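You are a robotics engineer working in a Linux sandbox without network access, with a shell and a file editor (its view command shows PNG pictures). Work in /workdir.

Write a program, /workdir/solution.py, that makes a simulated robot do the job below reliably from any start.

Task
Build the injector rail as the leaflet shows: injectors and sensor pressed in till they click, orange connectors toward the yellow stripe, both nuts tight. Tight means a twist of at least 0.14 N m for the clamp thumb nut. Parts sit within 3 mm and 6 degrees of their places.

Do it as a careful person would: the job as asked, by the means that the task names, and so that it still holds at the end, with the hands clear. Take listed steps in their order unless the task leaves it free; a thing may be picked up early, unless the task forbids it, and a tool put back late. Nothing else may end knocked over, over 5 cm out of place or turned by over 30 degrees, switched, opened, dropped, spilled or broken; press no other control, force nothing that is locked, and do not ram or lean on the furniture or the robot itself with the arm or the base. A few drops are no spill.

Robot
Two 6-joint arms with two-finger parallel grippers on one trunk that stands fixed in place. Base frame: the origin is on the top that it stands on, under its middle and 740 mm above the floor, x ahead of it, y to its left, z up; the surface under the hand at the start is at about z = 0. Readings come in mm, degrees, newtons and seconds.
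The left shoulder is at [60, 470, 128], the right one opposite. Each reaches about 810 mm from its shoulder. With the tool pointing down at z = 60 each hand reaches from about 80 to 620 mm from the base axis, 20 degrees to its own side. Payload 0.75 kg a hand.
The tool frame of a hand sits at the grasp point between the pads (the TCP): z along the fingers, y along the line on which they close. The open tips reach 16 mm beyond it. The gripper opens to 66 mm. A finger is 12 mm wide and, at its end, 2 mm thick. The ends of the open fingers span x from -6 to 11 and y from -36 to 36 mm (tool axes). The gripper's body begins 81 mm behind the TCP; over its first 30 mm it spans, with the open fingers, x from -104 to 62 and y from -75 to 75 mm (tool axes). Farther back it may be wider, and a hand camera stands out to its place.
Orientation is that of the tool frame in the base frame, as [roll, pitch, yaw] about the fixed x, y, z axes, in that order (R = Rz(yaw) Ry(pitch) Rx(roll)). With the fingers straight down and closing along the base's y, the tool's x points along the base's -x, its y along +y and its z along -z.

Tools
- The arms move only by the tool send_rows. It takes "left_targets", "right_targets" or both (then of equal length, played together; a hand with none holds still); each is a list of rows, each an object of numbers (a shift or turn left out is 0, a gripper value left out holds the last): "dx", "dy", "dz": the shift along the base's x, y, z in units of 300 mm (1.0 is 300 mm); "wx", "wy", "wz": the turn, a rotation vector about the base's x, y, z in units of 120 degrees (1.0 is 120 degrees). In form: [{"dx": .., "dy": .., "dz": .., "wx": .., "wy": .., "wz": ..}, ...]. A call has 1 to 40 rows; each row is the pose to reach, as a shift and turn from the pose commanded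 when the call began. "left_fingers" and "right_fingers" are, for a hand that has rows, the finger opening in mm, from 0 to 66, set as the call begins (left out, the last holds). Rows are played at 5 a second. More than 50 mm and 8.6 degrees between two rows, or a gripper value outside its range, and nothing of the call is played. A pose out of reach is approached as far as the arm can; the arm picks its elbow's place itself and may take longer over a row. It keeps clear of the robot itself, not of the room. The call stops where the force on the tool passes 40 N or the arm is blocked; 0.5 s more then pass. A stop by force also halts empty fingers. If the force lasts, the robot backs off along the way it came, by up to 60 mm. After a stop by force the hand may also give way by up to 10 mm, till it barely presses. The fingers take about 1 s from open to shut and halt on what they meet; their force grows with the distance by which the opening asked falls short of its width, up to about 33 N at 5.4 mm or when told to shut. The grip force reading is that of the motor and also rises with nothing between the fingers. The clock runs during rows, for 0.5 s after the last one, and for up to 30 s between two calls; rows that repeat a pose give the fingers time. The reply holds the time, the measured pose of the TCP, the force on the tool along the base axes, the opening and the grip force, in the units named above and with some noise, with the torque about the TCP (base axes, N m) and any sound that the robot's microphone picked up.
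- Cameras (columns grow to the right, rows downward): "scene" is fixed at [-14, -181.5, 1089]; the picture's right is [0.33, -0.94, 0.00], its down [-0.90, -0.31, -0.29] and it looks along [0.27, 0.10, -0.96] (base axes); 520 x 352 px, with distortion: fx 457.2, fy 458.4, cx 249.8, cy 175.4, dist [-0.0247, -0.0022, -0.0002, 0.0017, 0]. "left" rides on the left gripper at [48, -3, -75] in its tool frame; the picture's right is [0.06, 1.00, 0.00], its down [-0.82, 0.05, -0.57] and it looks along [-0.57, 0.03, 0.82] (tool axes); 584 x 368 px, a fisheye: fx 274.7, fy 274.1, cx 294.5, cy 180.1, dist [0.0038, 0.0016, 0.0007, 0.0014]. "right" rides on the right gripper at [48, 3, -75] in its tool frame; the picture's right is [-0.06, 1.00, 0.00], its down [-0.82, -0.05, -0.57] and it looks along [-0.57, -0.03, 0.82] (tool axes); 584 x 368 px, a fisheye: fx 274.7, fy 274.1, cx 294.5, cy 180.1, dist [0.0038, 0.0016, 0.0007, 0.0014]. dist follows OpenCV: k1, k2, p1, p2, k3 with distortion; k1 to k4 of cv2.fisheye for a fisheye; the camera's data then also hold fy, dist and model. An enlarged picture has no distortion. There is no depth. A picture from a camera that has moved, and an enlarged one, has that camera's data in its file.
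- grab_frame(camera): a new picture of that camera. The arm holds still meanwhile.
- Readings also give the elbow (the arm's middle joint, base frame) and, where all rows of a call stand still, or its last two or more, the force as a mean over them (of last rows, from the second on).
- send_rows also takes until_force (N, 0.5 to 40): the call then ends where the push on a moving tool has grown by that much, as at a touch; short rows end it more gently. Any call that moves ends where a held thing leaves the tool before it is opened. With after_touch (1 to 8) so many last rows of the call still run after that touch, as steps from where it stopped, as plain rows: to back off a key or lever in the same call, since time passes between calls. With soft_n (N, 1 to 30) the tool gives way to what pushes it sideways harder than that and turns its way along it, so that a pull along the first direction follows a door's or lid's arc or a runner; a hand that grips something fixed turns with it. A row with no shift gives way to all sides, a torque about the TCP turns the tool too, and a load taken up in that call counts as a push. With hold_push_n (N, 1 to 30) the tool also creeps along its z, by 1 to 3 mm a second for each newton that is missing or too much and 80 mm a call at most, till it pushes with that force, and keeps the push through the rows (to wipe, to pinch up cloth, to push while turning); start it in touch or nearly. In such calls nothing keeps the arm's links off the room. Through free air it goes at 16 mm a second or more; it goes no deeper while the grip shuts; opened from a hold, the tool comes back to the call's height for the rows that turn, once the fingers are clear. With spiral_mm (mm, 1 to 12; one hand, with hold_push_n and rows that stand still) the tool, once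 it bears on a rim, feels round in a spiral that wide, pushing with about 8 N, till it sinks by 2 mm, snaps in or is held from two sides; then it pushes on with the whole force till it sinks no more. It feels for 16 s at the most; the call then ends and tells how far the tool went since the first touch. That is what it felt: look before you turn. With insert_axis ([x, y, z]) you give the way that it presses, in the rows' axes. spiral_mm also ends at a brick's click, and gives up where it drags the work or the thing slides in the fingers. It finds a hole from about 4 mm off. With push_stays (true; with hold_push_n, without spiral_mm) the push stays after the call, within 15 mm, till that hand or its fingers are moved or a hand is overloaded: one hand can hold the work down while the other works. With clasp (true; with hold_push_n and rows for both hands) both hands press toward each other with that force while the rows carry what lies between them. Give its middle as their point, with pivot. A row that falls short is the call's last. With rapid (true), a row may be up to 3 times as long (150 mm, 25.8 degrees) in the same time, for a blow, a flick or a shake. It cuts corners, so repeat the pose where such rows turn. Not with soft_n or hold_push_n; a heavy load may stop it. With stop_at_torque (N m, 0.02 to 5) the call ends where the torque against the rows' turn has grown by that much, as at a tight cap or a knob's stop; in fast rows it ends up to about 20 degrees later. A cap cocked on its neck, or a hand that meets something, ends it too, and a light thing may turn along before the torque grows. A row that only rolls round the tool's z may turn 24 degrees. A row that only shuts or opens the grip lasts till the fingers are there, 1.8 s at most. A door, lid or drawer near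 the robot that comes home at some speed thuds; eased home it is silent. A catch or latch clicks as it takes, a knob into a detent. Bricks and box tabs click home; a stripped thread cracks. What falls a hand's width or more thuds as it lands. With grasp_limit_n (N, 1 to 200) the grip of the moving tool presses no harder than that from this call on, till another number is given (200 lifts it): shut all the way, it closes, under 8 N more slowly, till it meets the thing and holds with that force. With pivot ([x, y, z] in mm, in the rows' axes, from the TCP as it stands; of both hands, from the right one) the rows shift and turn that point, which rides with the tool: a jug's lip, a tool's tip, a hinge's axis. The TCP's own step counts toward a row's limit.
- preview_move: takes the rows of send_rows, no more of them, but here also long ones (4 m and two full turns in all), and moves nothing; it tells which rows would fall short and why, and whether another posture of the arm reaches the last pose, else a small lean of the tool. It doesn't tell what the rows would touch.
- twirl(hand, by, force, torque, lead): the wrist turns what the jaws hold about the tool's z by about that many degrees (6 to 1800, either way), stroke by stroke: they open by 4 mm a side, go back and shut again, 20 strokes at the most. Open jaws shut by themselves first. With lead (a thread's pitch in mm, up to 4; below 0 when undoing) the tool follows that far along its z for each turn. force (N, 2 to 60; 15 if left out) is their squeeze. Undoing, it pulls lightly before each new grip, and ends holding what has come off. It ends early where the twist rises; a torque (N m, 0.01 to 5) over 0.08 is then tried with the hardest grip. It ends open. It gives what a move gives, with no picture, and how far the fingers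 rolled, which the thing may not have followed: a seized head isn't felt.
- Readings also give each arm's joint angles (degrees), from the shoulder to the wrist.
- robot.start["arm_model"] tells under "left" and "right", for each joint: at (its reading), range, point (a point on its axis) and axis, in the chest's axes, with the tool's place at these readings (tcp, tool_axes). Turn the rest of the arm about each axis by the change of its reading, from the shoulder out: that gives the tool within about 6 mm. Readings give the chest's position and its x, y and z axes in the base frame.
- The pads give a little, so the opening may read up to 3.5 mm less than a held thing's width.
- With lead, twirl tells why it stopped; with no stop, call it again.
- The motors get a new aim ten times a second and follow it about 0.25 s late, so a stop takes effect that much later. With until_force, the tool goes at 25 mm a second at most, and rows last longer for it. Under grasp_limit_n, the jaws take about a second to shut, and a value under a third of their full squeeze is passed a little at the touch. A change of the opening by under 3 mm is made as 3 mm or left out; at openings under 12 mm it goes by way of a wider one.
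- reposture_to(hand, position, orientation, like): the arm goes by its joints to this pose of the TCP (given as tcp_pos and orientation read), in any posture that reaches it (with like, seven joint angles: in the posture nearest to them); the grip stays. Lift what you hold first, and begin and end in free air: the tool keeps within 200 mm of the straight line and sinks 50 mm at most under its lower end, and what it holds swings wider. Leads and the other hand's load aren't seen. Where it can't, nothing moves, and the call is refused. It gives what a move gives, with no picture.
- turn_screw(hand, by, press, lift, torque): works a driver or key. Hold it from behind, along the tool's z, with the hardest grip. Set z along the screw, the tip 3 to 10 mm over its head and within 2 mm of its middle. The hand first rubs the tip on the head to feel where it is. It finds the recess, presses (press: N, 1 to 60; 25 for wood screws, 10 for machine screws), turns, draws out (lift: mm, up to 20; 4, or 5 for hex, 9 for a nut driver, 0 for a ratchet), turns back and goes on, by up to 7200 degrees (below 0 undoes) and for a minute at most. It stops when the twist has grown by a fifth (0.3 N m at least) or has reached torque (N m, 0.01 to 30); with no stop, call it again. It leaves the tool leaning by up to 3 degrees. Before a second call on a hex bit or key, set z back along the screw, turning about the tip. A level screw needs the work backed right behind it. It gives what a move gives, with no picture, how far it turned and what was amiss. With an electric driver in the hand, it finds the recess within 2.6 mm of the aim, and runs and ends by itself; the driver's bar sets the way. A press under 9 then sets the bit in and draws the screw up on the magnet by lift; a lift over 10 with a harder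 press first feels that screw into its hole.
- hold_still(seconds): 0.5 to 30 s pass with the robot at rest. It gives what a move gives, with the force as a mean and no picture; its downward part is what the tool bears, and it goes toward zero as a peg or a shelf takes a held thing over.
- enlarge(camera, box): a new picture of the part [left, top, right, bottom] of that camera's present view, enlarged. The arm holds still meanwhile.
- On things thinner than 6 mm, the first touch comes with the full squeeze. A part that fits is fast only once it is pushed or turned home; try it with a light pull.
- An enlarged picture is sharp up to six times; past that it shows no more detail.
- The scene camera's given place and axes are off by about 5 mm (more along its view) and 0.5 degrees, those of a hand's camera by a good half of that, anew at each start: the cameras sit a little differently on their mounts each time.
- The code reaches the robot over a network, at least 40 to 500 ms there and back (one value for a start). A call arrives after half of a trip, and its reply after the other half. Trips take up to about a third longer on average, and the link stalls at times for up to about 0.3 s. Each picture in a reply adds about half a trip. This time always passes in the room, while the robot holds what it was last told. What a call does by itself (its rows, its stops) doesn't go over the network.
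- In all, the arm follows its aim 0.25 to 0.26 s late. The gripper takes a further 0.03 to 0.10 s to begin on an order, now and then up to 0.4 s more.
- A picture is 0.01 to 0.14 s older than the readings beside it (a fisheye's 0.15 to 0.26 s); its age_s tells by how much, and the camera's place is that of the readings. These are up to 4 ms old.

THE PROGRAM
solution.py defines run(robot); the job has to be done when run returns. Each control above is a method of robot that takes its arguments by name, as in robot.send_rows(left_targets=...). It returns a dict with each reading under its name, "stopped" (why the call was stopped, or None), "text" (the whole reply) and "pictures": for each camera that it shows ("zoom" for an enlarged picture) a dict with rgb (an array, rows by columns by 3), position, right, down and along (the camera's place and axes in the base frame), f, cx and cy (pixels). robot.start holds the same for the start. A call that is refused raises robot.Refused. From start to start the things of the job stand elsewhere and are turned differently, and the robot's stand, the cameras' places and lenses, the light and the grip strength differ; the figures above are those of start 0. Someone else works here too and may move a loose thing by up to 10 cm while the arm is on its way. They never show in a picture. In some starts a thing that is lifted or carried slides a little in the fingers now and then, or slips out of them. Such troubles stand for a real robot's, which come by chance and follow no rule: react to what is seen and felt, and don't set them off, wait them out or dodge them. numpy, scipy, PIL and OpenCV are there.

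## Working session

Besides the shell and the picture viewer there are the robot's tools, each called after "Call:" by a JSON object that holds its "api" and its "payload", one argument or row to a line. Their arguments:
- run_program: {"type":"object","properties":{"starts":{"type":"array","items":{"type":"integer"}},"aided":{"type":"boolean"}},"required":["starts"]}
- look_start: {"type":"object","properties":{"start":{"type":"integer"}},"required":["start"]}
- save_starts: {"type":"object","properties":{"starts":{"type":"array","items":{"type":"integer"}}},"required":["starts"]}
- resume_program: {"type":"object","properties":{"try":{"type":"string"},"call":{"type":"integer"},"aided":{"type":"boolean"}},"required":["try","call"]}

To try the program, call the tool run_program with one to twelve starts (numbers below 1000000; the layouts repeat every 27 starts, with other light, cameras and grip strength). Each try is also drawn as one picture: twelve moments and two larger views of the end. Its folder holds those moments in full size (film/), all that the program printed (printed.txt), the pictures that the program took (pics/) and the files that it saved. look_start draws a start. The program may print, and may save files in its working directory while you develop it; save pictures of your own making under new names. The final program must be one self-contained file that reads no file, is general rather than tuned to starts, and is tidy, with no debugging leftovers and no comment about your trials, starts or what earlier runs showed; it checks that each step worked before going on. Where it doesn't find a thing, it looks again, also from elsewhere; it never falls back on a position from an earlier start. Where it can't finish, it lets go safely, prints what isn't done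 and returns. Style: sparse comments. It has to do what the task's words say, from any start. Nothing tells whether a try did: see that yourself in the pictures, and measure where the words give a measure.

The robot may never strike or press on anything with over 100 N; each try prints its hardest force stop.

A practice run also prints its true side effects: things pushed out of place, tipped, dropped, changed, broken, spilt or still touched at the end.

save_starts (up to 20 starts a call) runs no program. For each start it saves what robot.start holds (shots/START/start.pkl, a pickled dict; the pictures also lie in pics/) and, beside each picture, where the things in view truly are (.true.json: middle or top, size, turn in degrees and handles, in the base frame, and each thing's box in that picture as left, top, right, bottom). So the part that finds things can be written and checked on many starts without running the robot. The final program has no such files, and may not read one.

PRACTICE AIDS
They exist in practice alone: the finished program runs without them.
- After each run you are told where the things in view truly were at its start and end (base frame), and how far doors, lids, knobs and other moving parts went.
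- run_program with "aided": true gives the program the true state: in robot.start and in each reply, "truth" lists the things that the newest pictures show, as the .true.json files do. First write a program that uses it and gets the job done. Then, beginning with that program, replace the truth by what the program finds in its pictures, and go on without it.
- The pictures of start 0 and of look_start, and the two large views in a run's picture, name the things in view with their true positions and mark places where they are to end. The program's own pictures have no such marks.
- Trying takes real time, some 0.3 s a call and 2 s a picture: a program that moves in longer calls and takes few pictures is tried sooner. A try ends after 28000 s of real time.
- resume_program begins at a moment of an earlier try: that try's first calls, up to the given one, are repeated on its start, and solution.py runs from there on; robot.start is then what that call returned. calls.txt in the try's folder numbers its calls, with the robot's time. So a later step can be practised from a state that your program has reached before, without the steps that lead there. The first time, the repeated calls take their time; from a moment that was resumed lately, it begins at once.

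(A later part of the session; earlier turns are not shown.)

```bash
cd /workdir; cat src/g_plan.py src/h_find.py
```

```text
# ---------------------------------------------------------------- choosing grasps

PAD = 3.3  # the middle of the fingertips along the tool's x
# For each part: height of the grasp on its axis, how far the fingertips go past it, the opening to come with and to shut to, squeeze.
GRIPS = {'seal': (8, 3, 29, 14.5, 200), 'injector': (71.5, 4.5, 27, 0, 20), 'sensor': (30, 4.5, 32, 0, 20),
         'bar': (4, 1, 33, 0, 15), 'nut': (10, 6.5, 33, 0, 10)}


def upright(T):
    return T[2, 2] > .7


def inverted(T):
    return T[2, 2] < -.7


def turned(seat, step=15):
    return [seat @ spin(Z * a) for a in range(0, 360, step)]


def grasp_pose(kind, azimuth, lean):
    """The tool's pose in the part's frame."""
    height, depth = GRIPS[kind][:2]
    pad = 0 if kind == 'nut' else PAD
    if kind in ('seal', 'bar', 'nut'):
        depth -= (8.3 - pad) * abs(np.sin(np.radians(lean)))
    if kind == 'seal' and abs(lean) > 30:
        height -= 3
    return pose(downward(azimuth, lean), Z * height) @ shift(-pad, 0, depth - 16)


def grasps(kind, T):
    """Grasps of a part that rests at T, each with how awkward it is."""
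    if kind == 'bar':
        return [(grasp_pose(kind, azimuth, lean), abs(lean) / 15) for azimuth in (0, 180) for lean in (0, -12, 12, -24, 24)]
    if kind == 'nut' and inverted(T):
        over = shift(0, 0, 18) @ spin(X * 180)
        return [(over @ G, cost) for G, cost in grasps(kind, T @ over)]
    up = heading(T[2, :2])
    if upright(T):
        level = [azimuth for azimuth in up + np.arange(0, 360, 15) if abs(T[2, :3] @ downward(azimuth)[:, 1]) < .1]
        return [(grasp_pose(kind, azimuth, lean), abs(lean) / 8) for azimuth in level for lean in (0, -12, 12, -24, 24, -45, 45)]
    return [(grasp_pose(kind, up + side + roll, lean * sign), abs(roll) / 12 + (lean - 45) / 20 + (sign < 0 and kind == 'injector') * 3)
            for side, sign in ((0, 1), (180, -1)) for roll in (0, -15, 15, -30, 30)[:1 if kind in TUMBLED else 5] for lean in (45, 52, 60, 70, 90)]


class Planner(Mover):
    def __init__(self, robot):
        super().__init__(robot)
        self.tried = []
        self.palm = lattice(*PALM, 40)

    def strain(self, arm, poses, fine=False):
        """How near the arm is to its limits at these poses and just over them; for fine work a bent elbow is steadier."""
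        q = np.array([arm.solve(poses), arm.solve(shift(0, 0, 25) @ poses)])
        spare = np.minimum(q - LOWEST, HIGHEST - q).min(0)
        cost = (1 - spare / (10, 10, 14, 20, 12, 10)).clip(0) @ (2, 2, 2, 2, 2, 3) + (35 - q[0, ..., 4]).clip(0) / 8
        palm = self.palm @ poses[..., :3, :3].swapaxes(-1, -2) + poses[..., None, :3, 3] - arm.base[:3, 3]
        at_base = ((norm(palm[..., :2], axis=-1) < 118) & (palm[..., 2] < 40)).any(-1)
        return np.where((spare.min(-1) < 0) | at_base, np.inf, cost + fine * (68 - q[0, ..., 2]).clip(0) / 4)

    def staleness(self, poses):
        """How often such tool poses have been tried before."""
        return sum((norm(poses[..., :3, 3] - T[:3, 3], axis=-1) < 10) & ((poses[..., :3, :3] * T[:3, :3]).sum((-1, -2)) > 2.6) for T in self.tried)

    def crowding(self, T, opening, thing):
        """How near the open hand is to other things, at T and on its way there."""
        points = apply(T, hand_points(opening))
        if points[:, 2].min() < 1 + min(0, thing.bottom(thing.T)) or apply(T, HAND_BODY)[:, 2].min() < 9:
            return np.inf
        gap = clearance(np.vstack([points, points[::2] + 12 * Z, points[1::2] + 25 * Z]), self.others(thing), 10)
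        return np.inf if gap < 1.5 else (10 - gap) / 3

    def carry(self, thing, T, targets, limit=np.inf, fine=False):
        """The best way to take a thing from T to one of the target poses: (cost, arm, grasp, target), or None."""
        opening, targets, best, options = GRIPS[thing.kind][2], np.array(targets), None, []
        most_lean = {'nut': 1, 'seal': 30}.get(thing.kind, 180) if fine else 180
        for G, cost in grasps(thing.kind, T):
            for arm in self.arms * bool(between(G[:3, 2], -Z) < most_lean):
                total = cost + self.strain(arm, T @ G) + self.strain(arm, targets @ G, fine) + self.staleness(T @ G) + self.staleness(targets @ G)
                options += [(total[k], arm, G, k) for k in np.flatnonzero(total < limit)]
        at_pick, weighed = {}, 0
        for total, arm, G, k in sorted(options, key=lambda o: o[0]):
            if total >= limit or (best and weighed > 60):
                break
            if id(G) not in at_pick:
                at_pick[id(G)] = self.crowding(T @ G, opening, thing)
            total += at_pick[id(G)]
            if total < limit:
                total += self.crowding(targets[k] @ G, opening - 3, thing)
                weighed += 1
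            if total < limit:
                limit, best = total, (total, arm, G, targets[k])
        return best

    def free_spots(self, thing, goal):
        """Places on the table that both the arm nearest the thing and the arm nearest its goal reach, best first."""
        giver, taker = (min(self.arms, key=lambda arm: norm(arm.base[:3, 3] - p)) for p in (thing.middle, goal))
        spots, out = [], []
        for x, y in itertools.product(range(120, 500, 25), range(-400, 401, 25)):
            away = {arm: norm(arm.base[:2, 3] - (x, y)) for arm in self.arms}
            farthest = max(away[giver], away[taker], 480)
            if farthest < 580 and min(away.values()) > 260:
                gap = clearance(ring(thing.radius * .7, 8, x, y, 12), self.others(thing), 70)
                if gap > 22:
                    spots.append((farthest / 15 - gap / 10 + norm(thing.middle[:2] - (x, y)) / 400, x, y))
        for _, x, y in sorted(spots):
            if all(np.hypot(x - u, y - v) > 60 for u, v in out):
                out.append((x, y))
        return out[:10]

    def relay(self, thing, targets, limit):
        """The best first leg to a free spot on the table from where a thing can go on to its targets, or None."""
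        if limit < 2.5:
            return None
        round_one, flip = thing.kind in TUMBLED, inverted(thing.T) and thing.kind == 'nut'
        rest = TUMBLED['nut'][0] if flip else max(RESTS.get(thing.kind, [np.eye(4)])[:2], key=lambda R: R[2, :3] @ thing.T[2, :3])
        rest, best = shift(*-apply(rest, thing.centre)[:2], 0) @ rest, None
        for count, (x, y) in enumerate(self.free_spots(thing, targets[0, :3, 3])):
            for yaw in [0] if round_one and not flip else range(0, 360, 30):
                T = shift(x, y, 0) @ spin(Z * yaw) @ rest
                second = self.carry(thing, T, turned(shift(x, y, 0), 30) if flip else targets, limit, fine=not flip)
                first = second and self.carry(thing, thing.T, turned(T) if round_one else [T], (limit - second[0]) * 2)
                if first:
                    limit, best = second[0] + first[0] / 2, first
            if best and count >= 2:
                break
        return best


# ---------------------------------------------------------------- finding and measuring

WANTED = {'long block': 1, 'square block': 1, 'bar': 1, 'injector': 4, 'sensor': 1, 'nut': 2, 'seal': 4}
STATIONS = [(290, 110), (120, 170), (260, 400), (440, 370), (450, 130), (70, 10), (330, 560), (130, 320), (560, 250), (200, 250), (340, -30)]


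def resting(kind, T, slack=1):
    """The spread of a thing's pose where it rests; with slack, it may be propped up."""
    if kind in RESTS and abs(T[2, 2]) < .7:
        return spread_along(turn(Z * heading(T[:3, 2])), (6, 6, .3 * slack, 4 if kind == 'injector' else .1, .6 * slack, 6))
    return spread_along(np.eye(3), (6, 6, .4 * slack, .5 * slack, .5 * slack, .1 if kind in ('seal', 'nut', 'sensor') else 6))


class Finder(Planner):
    def __init__(self, robot):
        super().__init__(robot)
        self.wanted, self.rail, self.cal = dict(WANTED), None, None

    def state(self, arm, tag, T=None, point=(0, 0, 0)): #dev
        log(f'  t{arm.reply["time_s"]:.0f}', tag, '' if T is None else difference(arm.tool, T, point), 'F', arm.force, 'open', arm.opening, arm.reply[arm.side + '_finger_force'], says(arm)) #dev

    def show(self, arm, tag, shape, picture, fit, guess): #dev
        n = dump(tag, picture, [(shape, fit.T)], [(fingers(arm.opening), arm.tool)]) #dev
        log(f'  #{n}', tag, '%.2f' % fit.score, fit.count, difference(fit.T, guess, fit.centre), *['%s %.1f' % kv for kv in getattr(fit, 'shares', {}).items()]) #dev

    def screens(self, arm, thing):
        out = [(fingers(arm.opening), arm.tool)]
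        if arm.held not in (None, thing):
            out.append((arm.held.shape, arm.tool @ arm.hold))
        if thing is not self.rail:
            out.append((self.rail.shape, self.rail.T))
        return out

    def overlook(self, arm, point, distance=400, lowest=300):
        """Takes the camera to where it looks down on a point, clear of the fingers; false if it cannot."""
        options = []
        for yaw, pitch, roll in itertools.product(range(0, 360, 20), range(-25, 66, 10), (0, -20, 20)):
            T = arm.view(point, distance, downward(yaw, pitch, roll), 15)
            T = shift(0, 0, max(0, lowest - T[2, 3])) @ T
            slant = between(apply(T, arm.mount()[:3, 3]) - point, Z)
            options.append((self.strain(arm, T) + (slant / 15) ** 2 + norm(arm.solve(T) - arm.q) / 90, T))
        for cost, T in sorted(options, key=lambda o: o[0])[:40]:
            if cost < np.inf and self.room(arm, arm.solve(T)) >= 25:
                self.go(arm, T)
                if not arm.held and arm.opening < 60:
                    arm.grip(66, rows=3)
                return True
        return False

    def nearest_arm(self, point):
        return min(self.arms, key=lambda arm: norm(arm.base[:3, 3] - point) + 60 * arm.parked)

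    def tour(self, near=None):
        """Takes the hands over the table, first round a point if one is given, and yields the arm at each stop."""
        stops = [] if near is None else [(self.nearest_arm(near), near * (1, 1, 0) + d) for d in np.vstack([0 * Z, ring(110, 0, n=3)])]
        for stations in (STATIONS[:5], STATIONS[5:]):
            stops += [(arm, np.array([x, y * arm.sign, 0.])) for arm in sorted(self.arms, key=lambda a: a.parked) for x, y in stations]
        for arm, point in stops:
            if self.overlook(arm, point):
                yield arm

    def scene(self):
        return Picture(self.robot.grab_frame(camera='scene')['pictures']['scene'])

    def get_bearings(self):
        """Finds the leaflet and the rail, calibrates the arms on the rail, and then finds the rest."""
        for arm in self.arms:
            self.park(arm)
        for picture in itertools.chain([self.scene()], (arm.look() for arm in self.tour())):
            for kind in ('leaflet', 'rail'):
                found = [] if self.of(kind) else spot(kind, [View(picture, self.of('leaflet'))])
                log(kind, [('%.2f' % s, T[:2, 3], heading(T[:3, 0])) for s, T in found[:2]], dump('start', picture)) #dev
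                if found and found[0][0] > .82:
                    self.things.append(Thing(kind, found[0][1]))
            if self.of('leaflet') and self.of('rail'):
                break
        if not self.of('rail'):
            raise Trouble('the rail is not to be seen')
        self.rail = self.of('rail')[0]
        self.cal = Calibration(self.arms, self.rail)
        for arm in self.arms:
            self.calibrate(arm)
        pictures = []
        for arm in self.tour():
            pictures.append(self.scan(arm, self.wanted))
            if len(pictures) >= 10 and all(len(self.of(kind)) >= n for kind, n in self.wanted.items()):
                break
        for leaflet in self.of('leaflet'):
            found = spot('leaflet', [View(picture) for picture in pictures], near=leaflet.T)
            log('leaflet', [('%.2f' % s, T[:2, 3], heading(T[:3, 0])) for s, T in found[:2]]) #dev
            if found and found[0][0] > .85:
                leaflet.T = found[0][1]

    def calibrate(self, arm):
        """Finds the arm's errors from the sight of its fingertips, and of the rail from several sides."""
        picture = arm.look(apply(arm.tool, (0, 0, 5)), 110)
        T = arm.tool
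        for reach in (8, 1.5):
            fit = Fit(fingers(arm.opening, True), T, picture, reach=reach, spread=(4, 4, 4, .3, .3, .3))
            T = fit.T
        if fit.score > .4:
            self.cal.update(arm, picture, fit, True)
        log(arm.side, 'fingers', fit.score, arm.error[9:]) #dev
        known = False
        for yaw, pitch, roll, distance in ((0, 15, 0, 330), (0, -15, 0, 230), (70, 10, -20, 250), (140, 25, 0, 230), (-70, 10, 20, 250), (-140, 25, 0, 230)):
            point = apply(self.rail.T, (15, 0, 20))
            outward = (point - arm.base[:3, 3]) * (1, 1, 0)
            for back in range(0, 300, 20):
                T = shift(*-back * unit(outward)) @ arm.view(point, distance, downward(heading(outward) + yaw, pitch, roll))
                T[2, 3] = max(T[2, 3], 135)
                if arm.reaches(T, 4) and self.room(arm, arm.solve(T)) >= 25:
                    self.go(arm, T)
                    known = (known and self.fix_rail(arm, self.rail.T, 0)) or self.spot_rail(arm)
                    break
        log(arm.error, self.cal.x[30:]) #dev

    def fix_rail(self, arm, guess, play=1.):
        """Fits the whole rail near a guess and learns from it; false if it is not there."""
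        picture, T = arm.look(apply(guess, (15, 0, 30)), 340), guess
        for reach in (16, 2.5):
            fit = Fit(self.rail.shape, T, picture, self.screens(arm, self.rail), reach, (15, 15, 15, 4, 4, 4), slack=.5)
            T = fit.T
        self.show(arm, 'whole rail', self.rail.shape, picture, fit, self.rail.T) #dev
        if fit.score > .55:
            self.cal.follow(arm, picture, fit, play)
        return fit.score > .55

    def spot_rail(self, arm):
        found = spot('rail', [View(arm.look(), self.of('leaflet'))])
        return any(self.fix_rail(arm, T) for score, T in found[:2] if score > .45)

    def find_rail(self):
        """Looks for the rail anew, and gives the arm that sees it."""
        for arm in self.tour(self.rail.middle):
            if self.fix_rail(arm, self.rail.T, 9) or self.spot_rail(arm):
                for thing in self.things:
                    if thing.seat is not None:
                        thing.T = self.rail.T @ thing.seat
                return arm
        raise Trouble('the rail is not to be seen')

    def sight_rail(self, arm, point, learn=False, guess=None, spread=(2, 2, 1.2, .4, .4, .6), size=200):
        """The rail as this arm's camera sees it round one of its points; where too little of it shows, as it was last known."""
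        guess = self.rail.T if guess is None else guess
        picture = arm.look(apply(guess, point), size)
        for reach in (4, 9):
            fit = Fit(self.rail.shape, guess, picture, self.screens(arm, self.rail), reach, spread, point, .5)
            self.show(arm, 'rail', self.rail.shape, picture, fit, guess) #dev
            if fit.score > .55:
                break
        else:
            if fit.count > 70 and fit.score < .4:
                raise Trouble('the rail is not where it was')
            fit.T, fit.spread = guess, spread
        if learn and fit.score > .6:
            self.cal.follow(arm, picture, fit)
            fit.T = arm.tool @ arm.mount() @ inv(picture.pose) @ fit.T
        return fit

    def identify(self, arm, thing, guesses, reach):
        """The best fit of a resting thing, among guesses, in a close picture."""
        picture = arm.look(apply(guesses[0], thing.centre), 2 * thing.radius + 2 * reach + 24)
        screens = self.screens(arm, thing)
        fits = [Fit(thing.shape, T, picture, screens, reach, resting(thing.kind, T)) for T in guesses]
        best = max(fits, key=lambda f: f.score)
        if thing.kind in TUMBLED and .15 < best.score < .85:
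            middle, level = apply(best.T, thing.centre), thing.bottom(guesses[0])
            for rest in RESTS[thing.kind] + TUMBLED[thing.kind]:
                for yaw in [0] if rest[2, 2] ** 2 > .5 else range(0, 360, 30):
                    T = spin(Z * yaw) @ rest
                    T = shift(*(middle - apply(T, thing.centre))[:2], level) @ T
                    fit = Fit(thing.shape, T, picture, screens, 6, resting(thing.kind, T))
                    best = fit if fit.score > best.score + .02 else best
            log('     tumbled %.2f' % best.score, best.T[:3, 2]) #dev
        if thing.kind in GRIPS and best.score > .3:
            for tilts, enough in (([0 * Z], .9), (ring(14, 0, n=4), .8)):
                if best.score < enough:
                    tilted = [nudge(best.T, np.r_[0, 0, norm(a) / 5, a], thing.centre) for a in tilts]
                    propped = max((Fit(thing.shape, T, picture, screens, 4, resting(thing.kind, T, 12)) for T in tilted), key=lambda f: f.score)
                    log('     flat', ['%.2f' % f.score for f in fits], 'propped %.2f' % propped.score, difference(propped.T, best.T, thing.centre)) #dev
                    best = propped if propped.score > best.score + .1 else best
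            # Size tells depth poorly: what seems sunk into its support is nearer along the line of sight.
            sight = picture.pose[:3, 3] - apply(best.T, thing.centre)
            level = ground(apply(best.T, thing.centre), self.of('rail', 'long block', 'square block', 'bar'))
            floor = level * (thing.bottom(guesses[0]) > level - 4) - 2 * (norm(sight) < 220)
            best.T = shift(*sight / sight[2] * max(0, floor - thing.bottom(best.T))) @ best.T
        self.show(arm, thing.kind, thing.shape, picture, best, guesses[0]) #dev
        return best

    def scan(self, arm, kinds):
        """Adds the things that this camera sees well and that are not known yet; gives its wide picture."""
        picture = arm.look()
        dump('wide', picture) #dev
        view, eye = View(picture, self.of('leaflet')), picture.pose[:3, 3]
        for kind in kinds:
            if len(self.of(kind)) >= self.wanted[kind]:
                continue
            small = kind in RESTS
            found = spot(kind, [view], self.of('rail', 'long block', 'square block', 'bar') * small)
            guesses = [(T, apply(T, LOOKS[kind][0][1].mean(0))) for score, T in found if score > (.55 if small else .8)]
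            while guesses and len(self.of(kind)) < self.wanted[kind]:
                first = guesses[0][1]
                same = [between(key - eye, first - eye) < 2 for _, key in guesses]
                group = [T for (T, key), alike in zip(guesses, same) if alike and not self.covered(key, eye, kind)]
                guesses = [g for g, alike in zip(guesses, same) if not alike]
                if group and between(eye - first, Z) < 38:
                    thing = Thing(kind, group[0])
                    fit = self.identify(arm, thing, group, 6)
                    if fit.score > .6:
                        thing.T = fit.T
                        self.things.append(thing)
                        log('FOUND', kind, thing.middle, thing.T[:3, 2]) #dev
        return picture

    def covered(self, point, eye, kind):
        """Whether what shows at a point is a thing that is known already."""
        return any(hidden(apply(inv(t.T), [point]), apply(inv(t.T), eye), t.shape, 9 if t.kind == kind else 2)[0] for t in self.things)

    def search(self, kind, near=None):
        """Looks till one more thing of a kind is found."""
        known = len(self.of(kind))
        for count, arm in enumerate(self.tour(near)):
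            self.scan(arm, [kind])
            if len(self.of(kind)) > known or (known and count >= 3):
                return
        raise Trouble('no %s is to be seen' % kind)

    def check_hold(self, arm):
        """Measures how the thing sits in the fingers, between whose pads it can only slide and swivel."""
        thing, shape = arm.held, arm.held.shape
        if not arm.gripping:
            raise Trouble('the %s is not in the fingers' % thing.kind)
        if thing.kind == 'seal':
            squash = inv(arm.hold) @ np.diag([1, min(1, (arm.opening + 1) / 18), 1, 1]) @ arm.hold
            shape = [Solid(apply(squash, s.points), s.colour) for s in shape]
        T, grasp = arm.tool @ arm.hold, Z * GRIPS[thing.kind][0]
        picture, screens = arm.look(apply(T, thing.centre), 2 * thing.radius + 30), self.screens(arm, thing)
        fit = Fit(shape, T, picture, screens, 3, spread_along(arm.tool, (1, .3, .5, .15, .15, .2)), grasp)
        swivels = [nudge(fit.T, np.r_[0, 0, 0, arm.tool[:3, 1] * a], grasp) for a in ((0, -12, 12) if fit.score < .65 else (0,))]
        loose = spread_along(arm.tool, (2, .3, .7, .15, 6, .2) if thing.kind == 'seal' and fit.score > .6 else (4, .3, 4, .15, 6, .2))
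        slid = max((Fit(shape, S, picture, screens, 8, loose, grasp) for S in swivels), key=lambda f: f.score)
        log('     firm %.2f slid %.2f' % (fit.score, slid.score), difference(inv(arm.tool) @ slid.T, arm.hold, grasp)) #dev
        fit = slid if slid.score > fit.score + .08 else fit
        self.show(arm, 'hold', shape, picture, fit, T) #dev
        if fit.score < .4:
            raise Trouble('the %s sits badly in the fingers' % thing.kind)
        arm.hold = inv(arm.tool) @ fit.T
```

```bash
cd /workdir; sed -n 1,260p src/i_job.py
```

```text
# ---------------------------------------------------------------- handling the parts

PLACES = {'seal': PORTS, 'injector': PORTS, 'sensor': [SENSOR_PORT], 'bar': [0], 'nut': STUDS}
# Heights on the rail: fast in place, standing there loosely, and at the port's mouth.
SEAT = {'seal': 29.5, 'injector': 12.3, 'sensor': 21.5, 'bar': SHOULDER, 'nut': SHOULDER + 8}
LOOSE = dict(SEAT, injector=14.3, sensor=23.5, nut=STUD_TOP - 2)
MOUTH = {'injector': 40.5, 'sensor': RAIL_TOP}
PECKS = ((0, 0), (1.2, 0), (-1.2, 0), (0, 1.2), (0, -1.2))


class Handler(Finder):
    def __init__(self, robot):
        super().__init__(robot)
        self.last_seen = {}
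        self.vacant = {kind: list(places) for kind, places in PLACES.items()}

    def lose(self, thing, place=None):
        self.things.remove(thing)
        self.last_seen[thing.kind] = thing.middle if place is None else place

    def pick(self, arm, thing, G):
        """Takes a thing by the grasp G; false if it did not lie as planned."""
        height, _, width, shut, force = GRIPS[thing.kind]
        planned = thing.T
        arm.grip(width)
        self.go(arm, shift(0, 0, 25) @ planned @ G)
        fit = self.identify(arm, thing, [planned], 12)
        if fit.score < .5:
            log('  GONE') #dev
            self.lose(thing)
            return False
        change = difference(fit.T, planned, thing.centre)
        for other in self.of(*WANTED):
            if other.distance(thing.middle[None], 70) < 70:
                other.T = shift(*change[:2], 0) @ other.T
        thing.T, T = fit.T, fit.T @ G
        if norm(change[:3]) > 12 or norm(change[3:]) > 10 or not arm.reaches(T) or self.crowding(T, width, thing) == np.inf:
            log('  replan', change) #dev
            return False
        arm.line(shift(0, 0, 15) @ T)
        if self.identify(arm, thing, [thing.T], 3).score < .45:
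            log('  GONE late') #dev
            self.lose(thing)
            return False
        arm.line(T, 5)
        arm.settle(T, across=1, along=.8)
        self.state(arm, 'at', T) #dev
        if norm(difference(T, arm.tool)[:3]) > 4:
            raise Trouble('the hand does not get to the ' + thing.kind)
        arm.grip(shut, force, 6)
        self.state(arm, 'gripped', T) #dev
        arm.held, arm.hold, arm.taken_at = thing, inv(arm.tool) @ thing.T, T
        arm.hold = nudge(arm.hold, np.r_[0, -apply(arm.hold, Z * height)[1], 0, angles(swing(arm.hold[:3, 2], arm.hold[:3, 2] * (1, 0, 1)))], Z * height)
        arm.line(shift(0, 0, 25) @ T)
        self.check_hold(arm)
        return True

    def let_go(self, arm, away=25 * Z):
        thing = arm.held
        thing.T = arm.tool @ arm.hold
        arm.push(0)
        arm.held = None
        arm.grip(GRIPS[thing.kind][2] - 3, rows=3)
        arm.line(shift(*away) @ arm.tool)

    def lay_down(self, arm, T):
        """Sets the held thing down with the tool near T, as low as both can go."""
        thing = arm.held
        lowest = min(thing.bottom(T @ arm.hold), apply(T, hand_points(arm.opening))[:, 2].min() - 1)
        T = shift(0, 0, max(0, -lowest)) @ T
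        self.go(arm, shift(0, 0, 20) @ T)
        arm.settle(T, across=5, along=1, tilt=2)
        self.state(arm, 'laid', T) #dev
        self.let_go(arm)

    def choose(self, kind, targets):
        """Which thing to take next, one astray on the rail first, and how: (thing, plan, whether that is only a first leg)."""
        if kind in self.last_seen or not self.of(kind):
            self.search(kind, self.last_seen.pop(kind, None))
        plans = [(self.carry(thing, thing.T, targets, fine=True), thing) for thing in self.of(kind)]
        for plan, thing in sorted(plans, key=lambda p: (self.rail.distance(p[1].cloud) > 6, p[0][0] if p[0] else np.inf)):
            relay = self.relay(thing, targets, plan[0] - 3 if plan else np.inf)
            if relay or plan:
                return thing, relay or plan, bool(relay)
        for thing in self.of(kind):
            self.lose(thing)
        raise Trouble('there is no way to carry the ' + kind)

    def fetch(self, kind, height, step=15):
        """Takes a thing so that it can go to a vacant place, by way of the table if need be; gives the arm, the thing and its pose there."""
        for _ in range(10):
            strays = [thing for thing in self.of(*PLACES) if thing.kind != kind or len(self.of(kind)) > 1]
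            x = max(self.vacant[kind], key=lambda x: clearance(apply(self.rail.T, [(x, 0, height)]), strays, 20))
            thing, (cost, arm, G, target), relay = self.choose(kind, self.rail.T @ np.array(turned(shift(x, 0, height), step)))
            log('plan', thing.kind, 'relay' if relay else 'direct', arm.side, '%.1f' % cost, thing.middle, arm.solve(thing.T @ G), (thing.T @ G)[:3, 2], '->', target[:3, 3], arm.solve(target @ G), (target @ G)[:3, 2]) #dev
            seat = inv(self.rail.T) @ target
            self.tried.append(thing.T @ G)
            if self.pick(arm, thing, G):
                self.tried.append(target @ G)
                if not relay:
                    return arm, thing, seat
                self.lay_down(arm, target @ inv(arm.hold))
                thing.T = target
        raise Trouble('could not get hold of the ' + kind)

    def bring(self, arm, place):
        """Carries the held thing to a place on the rail, making sure of the rail from above, and measures it in the fingers."""
        if norm(difference(self.rail.T @ place @ inv(arm.hold), arm.tool)) > 45:
            above = arm.solve(self.rail.T @ place @ inv(arm.hold))
            self.go(arm, arm.tool_at(self.raised(arm, above, arm.tool_at(above)[2, 3] + max(10, 105 - place[2, 3]))[-1]))
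            self.sight_rail(arm, place[:3, 3] * (1, 1, 0) + RAIL_TOP * Z, learn=True, size=300)
        T = self.rail.T @ place @ inv(arm.hold)
        arm.line(T) if norm(difference(T, arm.tool)) < 45 else self.go(arm, T)
        self.check_hold(arm)

    def poise(self, arm, rail, entry, lift):
        """The tool pose from which a dip by lift takes the held thing to its entry pose on the rail."""
        T = rail @ entry @ inv(arm.hold)
        if not arm.reaches(T, -1):
            raise Trouble('out of reach')
        return arm.tool_at(arm.dipped(arm.solve(T), -lift, arm.hold[:3, 3]))

    def align(self, arm, entry, lift, across):
        """Poises the held thing before its entry pose, as the camera sees it and the rail."""
        self.bring(arm, shift(0, 0, 14) @ entry)
        tip = arm.hold[:3, 3]
        for looks in range(6):
            rail = self.sight_rail(arm, entry[:3, 3], learn=looks == 0).T
            T = self.poise(arm, rail, entry, lift)
            self.state(arm, 'align', T, tip) #dev
            if arm.settle(T, tip, 1.3 * across, 1.3, 1.3, tries=0):
                break
            arm.settle(T, tip, across, 1, 1)
        return rail

    def lower(self, arm, rail, goal):
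        """Dips the held thing to a height on the rail, or till it bears on something; gives what is left to go."""
        def left():
            return (inv(rail) @ arm.tool @ arm.hold)[2, 3] - goal

        arm.dip(left(), arm.hold[:3, 3])
        for more in (0, 1, 2):
            self.state(arm, 'lower %.1f' % left()) #dev
            if left() < 1 or (more and arm.force[2] > 3):
                break
            arm.dip(left() + 1 + more, arm.hold[:3, 3], relax=False)
        return left()

    def measure(self, arm, thing, guesses, rail, spread, reach=3., least=.45):
        """The pose of a thing that stands on the rail."""
        picture = arm.look(apply(guesses[0], thing.centre), 2 * thing.radius + 30)
        screens = [(fingers(arm.opening), arm.tool), (self.rail.shape, rail)]
        fit = max((Fit(thing.shape, T, picture, screens, reach, spread, slack=.35) for T in guesses), key=lambda f: f.score)
        self.show(arm, 'set ' + thing.kind, thing.shape, picture, fit, guesses[0]) #dev
        if fit.score < least:
            raise Missing('the %s is not where it was put' % thing.kind)
        return fit.T

    def examine(self, arm, thing, guesses, spread, reach=3., first=False):
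        """Measures a thing from guesses in the rail's frame; gives its pose there, and the rail's. One missed at first sight is lost."""
        rail = self.sight_rail(arm, guesses[0][:3, 3], learn=first).T
        try:
            return inv(rail) @ self.measure(arm, thing, rail @ np.array(guesses), rail, spread, reach), rail
        except Missing:
            if first:
                self.lose(thing)
            raise

    def put(self, thing, seat):
        thing.seat, thing.T = seat, self.rail.T @ seat

    def standing(self, kind):
        """The thing of a kind that has been stood on the rail but is not fast yet, if there is one."""
        return next((thing for thing in self.of(kind) if thing.seat is not None), None)

    def review(self, arm):
        """Looks whether a lost part has ended up in one of its places."""
        for kind, x in [(kind, x) for kind in self.last_seen for x in self.vacant[kind]]:
            if kind in self.last_seen:
                thing, rail = Thing(kind, np.eye(4)), self.rail.T
                seats = np.array(turned(shift(x, 0, LOOSE[kind]), 30 if kind == 'injector' else 360))
                with suppress(Missing):
                    found = inv(rail) @ self.measure(arm, thing, rail @ seats, rail, (1, 1, 1, 1, 1, 9 if kind == 'injector' else .1), 2, .65)
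                    self.put(thing, seats[0] @ spin(Z * heading(found[:3, 0]) * (kind == 'injector')))
                    self.things.append(thing)
                    del self.last_seen[kind]
                    log('ADOPTED', kind, x) #dev

    def mount(self, thing, seat):
        """Makes a thing a part of the rail's shape."""
        self.things.remove(thing)
        self.wanted[thing.kind] -= 1
        self.vacant[thing.kind].remove(round(seat[0, 3]))
        covered = [s for s in self.rail.shape if s.planes is None and norm(s.points.mean(0)[:2] - seat[:2, 3]) < 1]
        self.rail.shape = [s for s in self.rail.shape if s not in covered] + [Solid(apply(seat, s.points), s.colour) for s in thing.shape]

    def sweep(self, arm, q, opening, thing):
        """The angles between which the last joint can turn, from posture q, without the hand meeting anything."""
        def free(angle):
            points = apply(arm.tool_at(q + ROLL_JOINT * (angle - q[5])), hand_points(opening))
            return clearance(points[points[:, 2] > 110], self.others(thing), 10) > 8

        low, high = q[5], q[5]
        while low > LOWEST[5] + 5 and free(max(low - 10, LOWEST[5] + 5)):
            low = max(low - 10, LOWEST[5] + 5)
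        while high < HIGHEST[5] - 5 and free(min(high + 10, HIGHEST[5] - 5)):
            high = min(high + 10, HIGHEST[5] - 5)
        return low, high

    def overhand(self, thing, poses, height, opening):
        """Takes a hand over a thing, coaxial, so that it can turn it through these poses; gives the arm and the grasp."""
        best = np.inf, None, None
        for arm, azimuth in itertools.product(self.arms, range(0, 360, 10)):
            G = pose(downward(azimuth), Z * (height + 16))
            tools = np.array(poses) @ G
            cost = self.strain(arm, tools, True).max() + arm.parked + 2.5 * (thing.kind == 'injector') * (1 - G[1, 0])
            if cost < best[0]:
                cost += max(self.crowding(T, opening, thing) for T in tools)
            if cost < best[0] and len(poses) > 1:
                low, high = self.sweep(arm, arm.solve(tools[0]), opening, thing)
                cost += 0 if low <= arm.solve(tools[1])[5] <= high else 20
            if cost < best[0]:
                best = cost, arm, G
        _, arm, G = best
        if not arm:
            raise Trouble('cannot reach over the ' + thing.kind)
        arm.grip(opening)
        self.go(arm, shift(0, 0, 28) @ poses[0] @ G)
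        return arm, G

    def recover(self):
        """Frees the hands after a mishap; what they still hold goes back to where it was taken."""
        for arm in self.arms:
            thing, place = arm.held, arm.tool[:3, 3]
            if thing:
                with suppress(Trouble):
                    arm.grip(*GRIPS[thing.kind][3:], 6)
                    if arm.gripping:
                        self.lay_down(arm, shift(0, 0, 1) @ arm.taken_at)
                        place = thing.middle
                self.lose(thing, place)
                arm.held = None
            if not arm.parked:
                arm.grip(min(66, max(arm.opening + 8, 24)), rows=3)
                arm.drive(self.raised(arm, arm.q, 130))


# ---------------------------------------------------------------- the job


class Job(Handler):
    def put_seal(self):
        thing = self.standing('seal')
        if thing:
            arm, _ = self.overhand(thing, [thing.T], 13, 26)
        else:
            arm, thing, seat = self.fetch('seal', RAIL_TOP)
            rail = self.align(arm, shift(0, 0, -1) @ seat, 3.5, .45)
            self.lower(arm, rail, SEAT['seal'])
            self.state(arm, 'down', rail @ seat @ inv(arm.hold), arm.hold[:3, 3]) #dev
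```

```bash
cd /workdir; sed -n 261,520p src/i_job.py; cat dev/devkit.py dev/x7.py dev/x10.py dev/build.sh
```

```text
            self.let_go(arm)
            self.put(thing, shift(0, 0, SEAT['seal'] - RAIL_TOP) @ seat)
        seat = thing.seat
        cocked = [nudge(seat, np.r_[0, 0, 2, 25 * a], thing.centre) for a in ring(1, 0, n=6)]
        found, rail = self.examine(arm, thing, [seat] + cocked, (1.5, 1.5, 1.5, 10, 10, .1), 2.5, first=True)
        thing.T, thing.seat = rail @ found, None
        miss = difference(found, seat, thing.centre)
        log('SEAL', miss, tr(arm, 'seal', thing.middle)) #dev
        if between(found[:3, 2], Z) > 8 or norm(miss[:3]) > 3:
            raise Trouble('the seal does not sit in its port')
        self.mount(thing, seat)

    def stand(self, kind):
        """Puts an injector or the sensor loosely into its port."""
        mouth = MOUTH[kind]
        arm, thing, seat = self.fetch(kind, mouth)
        for across, along in PECKS:
            side = (seat @ inv(arm.hold))[:3, 1]
            rail = self.align(arm, shift(*(across * np.cross(side, Z) + along * side - Z)) @ seat, 4, .5)
            left = self.lower(arm, rail, mouth - 6)
            self.state(arm, 'dipped', rail @ seat @ inv(arm.hold), arm.hold[:3, 3]) #dev
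            if left < 2:
                break
            arm.line(shift(0, 0, 8) @ arm.tool)
        else:
            raise Trouble('the %s does not enter its port' % kind)
        arm.line(rail @ shift(0, 0, SEAT[kind] + 5 - mouth) @ seat @ inv(arm.hold), 3, learn=0)
        self.state(arm, 'down', rail @ seat @ inv(arm.hold), arm.hold[:3, 3]) #dev
        self.let_go(arm, -25 * arm.tool[:3, 2])
        self.put(thing, shift(0, 0, LOOSE[kind] - mouth) @ seat)
        log('STOOD', tr(arm, thing.kind, thing.middle)) #dev
        return thing

    def press_in(self, kind):
        """Stands an injector or the sensor in its port, turns the connector to the stripe, and presses till it clicks."""
        thing, keyed = self.standing(kind) or self.stand(kind), kind == 'injector'
        height, width = (65, 22) if keyed else (40, 24)
        spread = (1.2, 1.2, 2, 2, 2, 8 if keyed else .1)
        x = thing.seat[0, 3]
        seat = shift(x, 0, SEAT[kind]) @ spin(Z * 180)
        arm, G = self.overhand(thing, [thing.T] + [self.rail.T @ seat] * keyed, height, width)
        guesses = [shift(0, 0, up) @ thing.seat @ spin(Z * a) for up in (0, 8) for a in (0, -30, 30)[:1 + 2 * keyed]]
        stood, rail = self.examine(arm, thing, guesses, spread, 4, first=not thing.clicked)
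        log('   stands', stood[:3, 3], stood[:3, 2], heading(stood[:3, 0])) #dev
        top = apply(stood, Z * height)
        T = rail @ shift(*top - Z * height) @ spin(Z * heading(stood[:3, 0])) @ G
        arm.heard = ''
        arm.line(T, 5)
        arm.settle(T, across=.5)
        arm.grip(0, 200, 5)
        self.state(arm, 'gripped', T) #dev
        if not arm.gripping:
            raise Trouble('missed the ' + kind)
        upright_there = rail @ shift(x, 0, stood[2, 3]) @ spin(Z * heading(stood[:3, 0])) @ G
        if norm(top[:2] - (x, 0)) > 1.5 or stood[2, 3] > seat[2, 3] + 5:
            arm.settle(upright_there, across=.6, tries=4)
            arm.push(5)
            self.state(arm, 'righted', upright_there) #dev
        if keyed:
            arm.roll(arm.q[5] + arm.solve(rail @ seat @ G)[5] - arm.solve(T)[5], 12)
            self.put(thing, shift(0, 0, 2) @ seat)
            for _ in range(4):
                stood, _ = self.examine(arm, thing, [thing.seat @ spin(Z * a) for a in (0, -20, 20)], spread)
                askew = wrap(heading(stood[:3, 0]) - 180)
                log('   askew %.1f' % askew, tr(arm, thing.kind, thing.middle)) #dev
                if abs(askew) < 1.5:
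                    break
                arm.roll(arm.q[5] + askew)
        T = arm.tool
        with suppress(Stopped):
            for force in (8, 14, 20, 25, 29, 33, 37, 41, 45, 49):
                if not thing.clicked and 'snap' not in arm.heard:
                    arm.push(force)
                    self.state(arm, 'push %d' % force, T) #dev
        thing.clicked |= 'snap' in arm.heard
        arm.push(0)
        arm.grip(width, rows=3)
        arm.line(shift(0, 0, 28) @ T)
        stood, _ = self.examine(arm, thing, [seat, shift(0, 0, 8) @ seat], spread, 4)
        log('PRESSED', arm.heard, stood[:3, 3], stood[:3, 2], heading(stood[:3, 0]), tr(arm, thing.kind, thing.middle), tr(arm, 'rail', thing.middle)) #dev
        if not thing.clicked:
            raise Trouble('the %s did not click' % kind)
        if keyed and abs(wrap(heading(stood[:3, 0]) - 180)) > 4:
            raise Trouble('the connector does not face the stripe')
        self.mount(thing, seat)

    def set_bar(self):
        arm, thing, seat = self.fetch('bar', STUD_TOP, 180)
        for across, along in PECKS:
            # The bar hides the rail below it, so the rail is sighted from either side.
            self.bring(arm, shift(0, 32, 14) @ seat)
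            fit = self.sight_rail(arm, seat[:3, 3], size=400)
            arm.line(self.rail.T @ shift(0, -32, 14) @ seat @ inv(arm.hold))
            rail = self.sight_rail(arm, seat[:3, 3], guess=fit.T, spread=fit.spread, size=400).T
            T = self.poise(arm, rail, shift(along, across, 0) @ seat, 3)
            arm.line(shift(0, 0, 6) @ T)
            self.check_hold(arm)
            T = self.poise(arm, rail, shift(along, across, 0) @ seat, 3)
            arm.settle(T, arm.hold[:3, 3], .4, 1, .3)
            self.state(arm, 'poised', T, arm.hold[:3, 3]) #dev
            if self.lower(arm, rail, STUD_TOP - 6) < 2:
                break
            arm.line(shift(0, 0, 14) @ arm.tool)
        else:
            raise Trouble('the bar does not go over the studs')
        arm.line(shift(0, 0, SHOULDER + 2 - (inv(rail) @ arm.tool @ arm.hold)[2, 3]) @ arm.tool, 3, learn=0)
        self.state(arm, 'down', rail @ seat @ inv(arm.hold), arm.hold[:3, 3]) #dev
        self.let_go(arm, 40 * Z)
        self.put(thing, shift(0, 0, SHOULDER - STUD_TOP) @ seat)
        return arm, thing, rail

    def put_bar(self):
        thing = self.standing('bar')
        if thing:
            arm, _ = self.overhand(thing, [thing.T], 25, 33)
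            rail = self.sight_rail(arm, thing.seat[:3, 3], size=400).T
        else:
            arm, thing, rail = self.set_bar()
        seat, T = thing.seat, rail @ thing.seat
        picture = arm.look(apply(T, thing.centre), 400)
        fit = Fit(thing.shape, T, picture, [(fingers(arm.opening), arm.tool)], 4, spread_along(rail, (1, 1, 5, .5, 3, .5)), thing.centre)
        self.show(arm, 'set bar', thing.shape, picture, fit, T) #dev
        log('BAR', tr(arm, 'bar', thing.middle)) #dev
        thing.T, thing.seat = fit.T, None
        if fit.score < .5:
            self.lose(thing)
        if fit.score < .5 or abs(difference(fit.T, T, thing.centre)[2]) > 3.5:
            raise Trouble('the bar does not lie on the shoulders of the studs')
        self.mount(thing, seat)

    def start_nut(self):
        """Sets a nut on its stud and turns it, till a light pull shows that the thread has caught."""
        arm, thing, seat = self.fetch('nut', STUD_TOP)
        arm.grip(0, 200, 3)
        q = arm.solve(self.rail.T @ seat @ inv(arm.hold))
        low, high = self.sweep(arm, q, arm.opening, thing)
        seat = seat @ spin(Z * (q[5] - np.clip(high - 200, low, q[5])))
        for across, along in PECKS:
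            rail = self.align(arm, shift(across, along, 0) @ seat, 3, .4)
            tip = arm.hold[:3, 3]
            arm.dip(7, tip)
            self.state(arm, 'dipped', rail @ seat @ inv(arm.hold), tip) #dev
            arm.push(6, tip)
            self.state(arm, 'pushed', rail @ seat @ inv(arm.hold), tip) #dev
            log('      ', tr(arm, 'nut', (rail @ seat)[:3, 3])) #dev
            arm.roll(min(high, arm.q[5] + 200), 8, stop_at_torque=.15)
            self.state(arm, 'turned', rail @ seat @ inv(arm.hold), tip) #dev
            log('      ', tr(arm, 'nut', (rail @ seat)[:3, 3])) #dev
            before = arm.tool[2, 3]
            arm.dip(-4.5, tip)
            log('   rise %.1f' % (arm.tool[2, 3] - before), arm.force, tr(arm, 'nut', (rail @ seat)[:3, 3]), tr(arm, 'rail', thing.middle)) #dev
            if arm.tool[2, 3] < before + 2.2:
                self.let_go(arm)
                self.put(thing, shift(seat[0, 3], 0, LOOSE['nut']))
                return thing
            arm.line(shift(0, 0, 10) @ arm.tool)
        raise Trouble('the nut does not catch on the stud')

    def screw_on(self):
        """Runs a nut down in strokes of the wrist, each centred on it anew, and tightens it."""
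        thing = self.standing('nut') or self.start_nut()
        arm, G = self.overhand(thing, [thing.T], 3.5, 31)
        found, rail = self.examine(arm, thing, [thing.seat], (2, 2, .5, .3, .3, .1), 4, first=True)
        log('  nut at', found[:3, 3]) #dev
        low, high = self.sweep(arm, arm.solve(thing.T @ G), 31, thing)
        place = apply(rail, thing.seat[:3, 3])

        def seen():
            return self.measure(arm, thing, [pose(None, place)], shift(*place - apply(rail, thing.seat[:3, 3])) @ rail, (2, 2, .01, .3, .3, .1), 5)[:3, 3]

        def centre(point):
            arm.settle(pose(downward(heading(arm.tool[:3, 0]) + 180), point + G[:3, 3]), across=.35, along=1, tilt=.7)

        # Seen from two sides, the nut shows how far the camera is off the wrist's axis.
        arm.roll(min(high, low + 180))
        centre(place)
        before, axes = seen(), arm.tool[:2, :2]
        arm.roll(low)
        friction = np.median([arm.roll(arm.q[5] + 3) and arm.torque[2] for _ in range(5)])
        bias = np.linalg.solve(axes - arm.tool[:2, :2] + .05 * np.eye(2), (before - seen())[:2]).clip(-2.5, 2.5)
        log('  sweep', low, high, 'friction', friction, 'bias', bias) #dev
        turns, twists = 0, []
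        while turns < 10 and len(twists) < 5 and not (twists and max(twists) > .25 - .02 * len(twists)):
            place[:2] = seen()[:2] - arm.tool[:2, :2] @ bias
            centre(place)
            self.state(arm, 'centred %.1f' % turns, pose(None, place + G[:3, 3])) #dev
            start = arm.q[5]
            arm.grip(0, 200, 5)
            if not arm.roll(high, 8, stop_at_torque=.1):
                twists += self.tighten(arm, high, friction)
            self.state(arm, 'turned', pose(None, place + G[:3, 3])) #dev
            turns += (arm.q[5] - start) / 360
            sunk = min((arm.q[5] - start) / 360, thing.seat[2, 3] - SEAT['nut'])
            self.put(thing, shift(0, 0, -sunk) @ thing.seat)
            place[2] -= sunk
            arm.grip(31, rows=3)
            arm.roll(low)
        arm.line(shift(0, 0, 25) @ arm.tool)
        log('NUT', turns, twists, tr(arm, 'nut', thing.middle), tr(arm, 'rail', thing.middle)) #dev
        if max(twists + [0]) < .17:
            raise Trouble('the nut does not come tight')
        self.mount(thing, shift(thing.seat[0, 3], 0, SEAT['nut']))
        self.find_rail()

    def tighten(self, arm, limit, friction):
        """Turns on in small steps till the twist is enough or the fingers slip; gives the twist reached, if it had begun to rise."""
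        readings, most = [0], 0
        for _ in range(22):
            if arm.q[5] > limit - 3:
                break
            arm.roll(arm.q[5] + 3)
            readings.append(arm.torque[2] - friction)
            twist = np.mean(readings[-2:])
            most = max(most, twist)
            if twist > .25 or twist < most - .08:
                break
        log('  twist', np.array(readings)) #dev
        return [most] * bool(most > .1)

    def insist(self, step, *args):
        """Tries a step till it has worked, looking again after each mishap."""
        mishap = None
        for _ in range(8):
            try:
                if mishap:
                    self.recover()
                    if self.cal:
                        self.review(self.find_rail())
                return step(*args)
            except (Trouble, np.linalg.LinAlgError, self.robot.Refused) as trouble:
                log('TROUBLE', repr(trouble)) #dev
                if max(a.reply['time_s'] for a in self.arms) > TIME_CAP: raise RuntimeError('time cap') #dev
                mishap = trouble
        raise Trouble(mishap)

    def steps(self):
        out = [('finding the parts', self.get_bearings)] + [('seal %d' % k, self.put_seal) for k in (1, 2, 3, 4)]
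        out += [('injector %d' % k, self.press_in, 'injector') for k in (1, 2, 3, 4)]
        out += [('sensor', self.press_in, 'sensor'), ('clamp bar', self.put_bar)]
        return out + [('thumb nut %d' % k, self.screw_on) for k in (1, 2)]

    def withdraw(self):
        for move in [self.recover] + [partial(self.park, arm) for arm in sorted(self.arms, key=lambda arm: arm.parked)]:
            with suppress(Trouble, self.robot.Refused):
                move()


# ---- development aids
import pickle as _pk, os as _os, time as _time
np.set_printoptions(precision=2, suppress=True, linewidth=200)
TIME_CAP = 2300
_F = open('out.txt', 'w', buffering=1); _N = [0]; _os.makedirs('dbg', exist_ok=True)
def log(*a): print(*a, file=_F)
def dump(tag, picture, items=(), screens=()):
    im = np.ascontiguousarray(picture.rgb[:, :, ::-1]); eye = inv(picture.pose)
    for (shape, T), col in zip(items, [(0, 255, 255), (255, 255, 0), (255, 0, 255), (0, 255, 0)] * 9):
        for x, y in outline(shape, eye @ T, picture, [(s, eye @ S) for s, S in screens])[1]:
            cv2.circle(im, (int(x * 16), int(y * 16)), 10, col, -1, cv2.LINE_AA, 4)
    _N[0] += 1; name = f'dbg/{_N[0]:03d}_{tag.replace(" ", "_")}'
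    cv2.imwrite(name + '.jpg', im, [1, 92])
    _pk.dump(dict(data=picture.data, pose=picture.pose, items=[T for _, T in items], screens=screens and [S for _, S in screens]), open(name + '.pkl', 'wb'))
    return _N[0]
def truth_things(truth):
    out = []
    for t in truth:
        c, yaw, n = np.array(t['centre']), t['yaw'], t['name']; flat = pose(turn(Z * yaw), c * [1, 1, 0])
        if n == 'injector rail body': out.append(Thing('rail', flat @ shift(-12.5, 0, 0)))
        elif n == 'injector seal': out.append(Thing('seal', flat))
        elif n == 'clamp bar': out.append(Thing('bar', flat))
        elif n == 'clamp thumb nut': out.append(Thing('nut', flat))
        elif n == 'injector block': out.append(Thing('long block', flat))
        elif n == 'sensor block': out.append(Thing('square block', flat))
        elif n == 'leaflet': out.append(Thing('leaflet', flat @ shift(0, -96.5, 0)))
        elif n == 'gas injector': out.append(Thing('injector', flat @ shift(0, 0, 11) @ spin(-Z * 90) @ spin(Y * 90) @ spin(-Z * 10) @ shift(0, -7, -39)))
        elif n == 'pressure sensor': out.append(Thing('sensor', flat @ shift(0, 0, 10.4) @ spin(Y * 90) @ shift(0, 0, -23)))
    return out
NAMES = {'seal': 'injector seal', 'injector': 'gas injector', 'sensor': 'pressure sensor', 'bar': 'clamp bar', 'nut': 'clamp thumb nut', 'rail': 'injector rail body'}
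def tr(arm, kind, p):
    if 'truth' not in arm.robot.start: return ''
    c = [t for t in arm.robot.grab_frame(camera=arm.side).get('truth', []) if t['name'] == NAMES[kind]]
    if not c: return None
    t = min(c, key=lambda t: norm(np.array(t['centre'][:2]) - p[:2])); return t['centre'], t['yaw'], t.get('tilt')
def says(arm): return ' | '.join(l for l in arm.reply['text'].split('\n') if not l.startswith(('left', 'right', 'chest', 'time_s')))
def save(J, name):
    _pk.dump((J.cal.x, J.cal.P, (J.wanted, J.vacant), [(t.kind, t.T, [(s.points, s.colour) for s in t.shape], t.seat) for t in J.things], [(a.aim, a.lag, a.parked, a.hold, a.held and J.things.index(a.held), a.taken_at) for a in J.arms]), open(name + '.pkl', 'wb'))
    log('SAVED', name, max(a.reply['time_s'] for a in J.arms), 'cpu %.0f' % _time.process_time())
def resumed(robot, path):
    s = dict(robot.hold_still(seconds=.5)); s['pictures'] = {}
    for c in ('left', 'right'):
        r = robot.grab_frame(camera=c); s['pictures'][c] = r['pictures'][c]
    if 'truth' in r: s['truth'] = r['truth']
    robot.start = s
    J = Job(robot); x, P, (J.wanted, J.vacant), things, arms = _pk.load(open(path, 'rb')); J.things = []
    for k, T, shape, *seat in things:
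        t = Thing(k, T); t.shape = [Solid(*s) for s in shape]; J.things.append(t); t.seat = seat[0] if seat else None
    J.rail = J.of('rail')[0]; J.cal = Calibration(J.arms, J.rail); J.cal.x, J.cal.P = x, P; J.cal.publish()
    for a, (aim, lag, parked, hold, held, at) in zip(J.arms, arms): a.aim, a.lag, a.parked, a.hold, a.held, a.doubt, a.taken_at = aim, lag, parked, hold, held and J.things[held], 0, at
    return J
def go_through(J, steps):
    try:
        for name, step, *args in steps:
            log('=====', name); J.insist(step, *args); save(J, name.replace(' ', ''))
        log('DONE')
    except Exception:
        import traceback; log(traceback.format_exc())
    J.withdraw()
def run(robot):
    J = Job(robot); go_through(J, J.steps())
def run(robot):
    global TIME_CAP; TIME_CAP = 900
    J = Job(robot); S = J.steps(); go_through(J, S[:2] + S[-3:])
#!/bin/bash
# build.sh EXPERIMENT : sources + aids + experiment -> solution.py
cd /workdir; cat src/[a-z]_*.py dev/devkit.py $1 > solution.py; python3 -m py_compile solution.py
```

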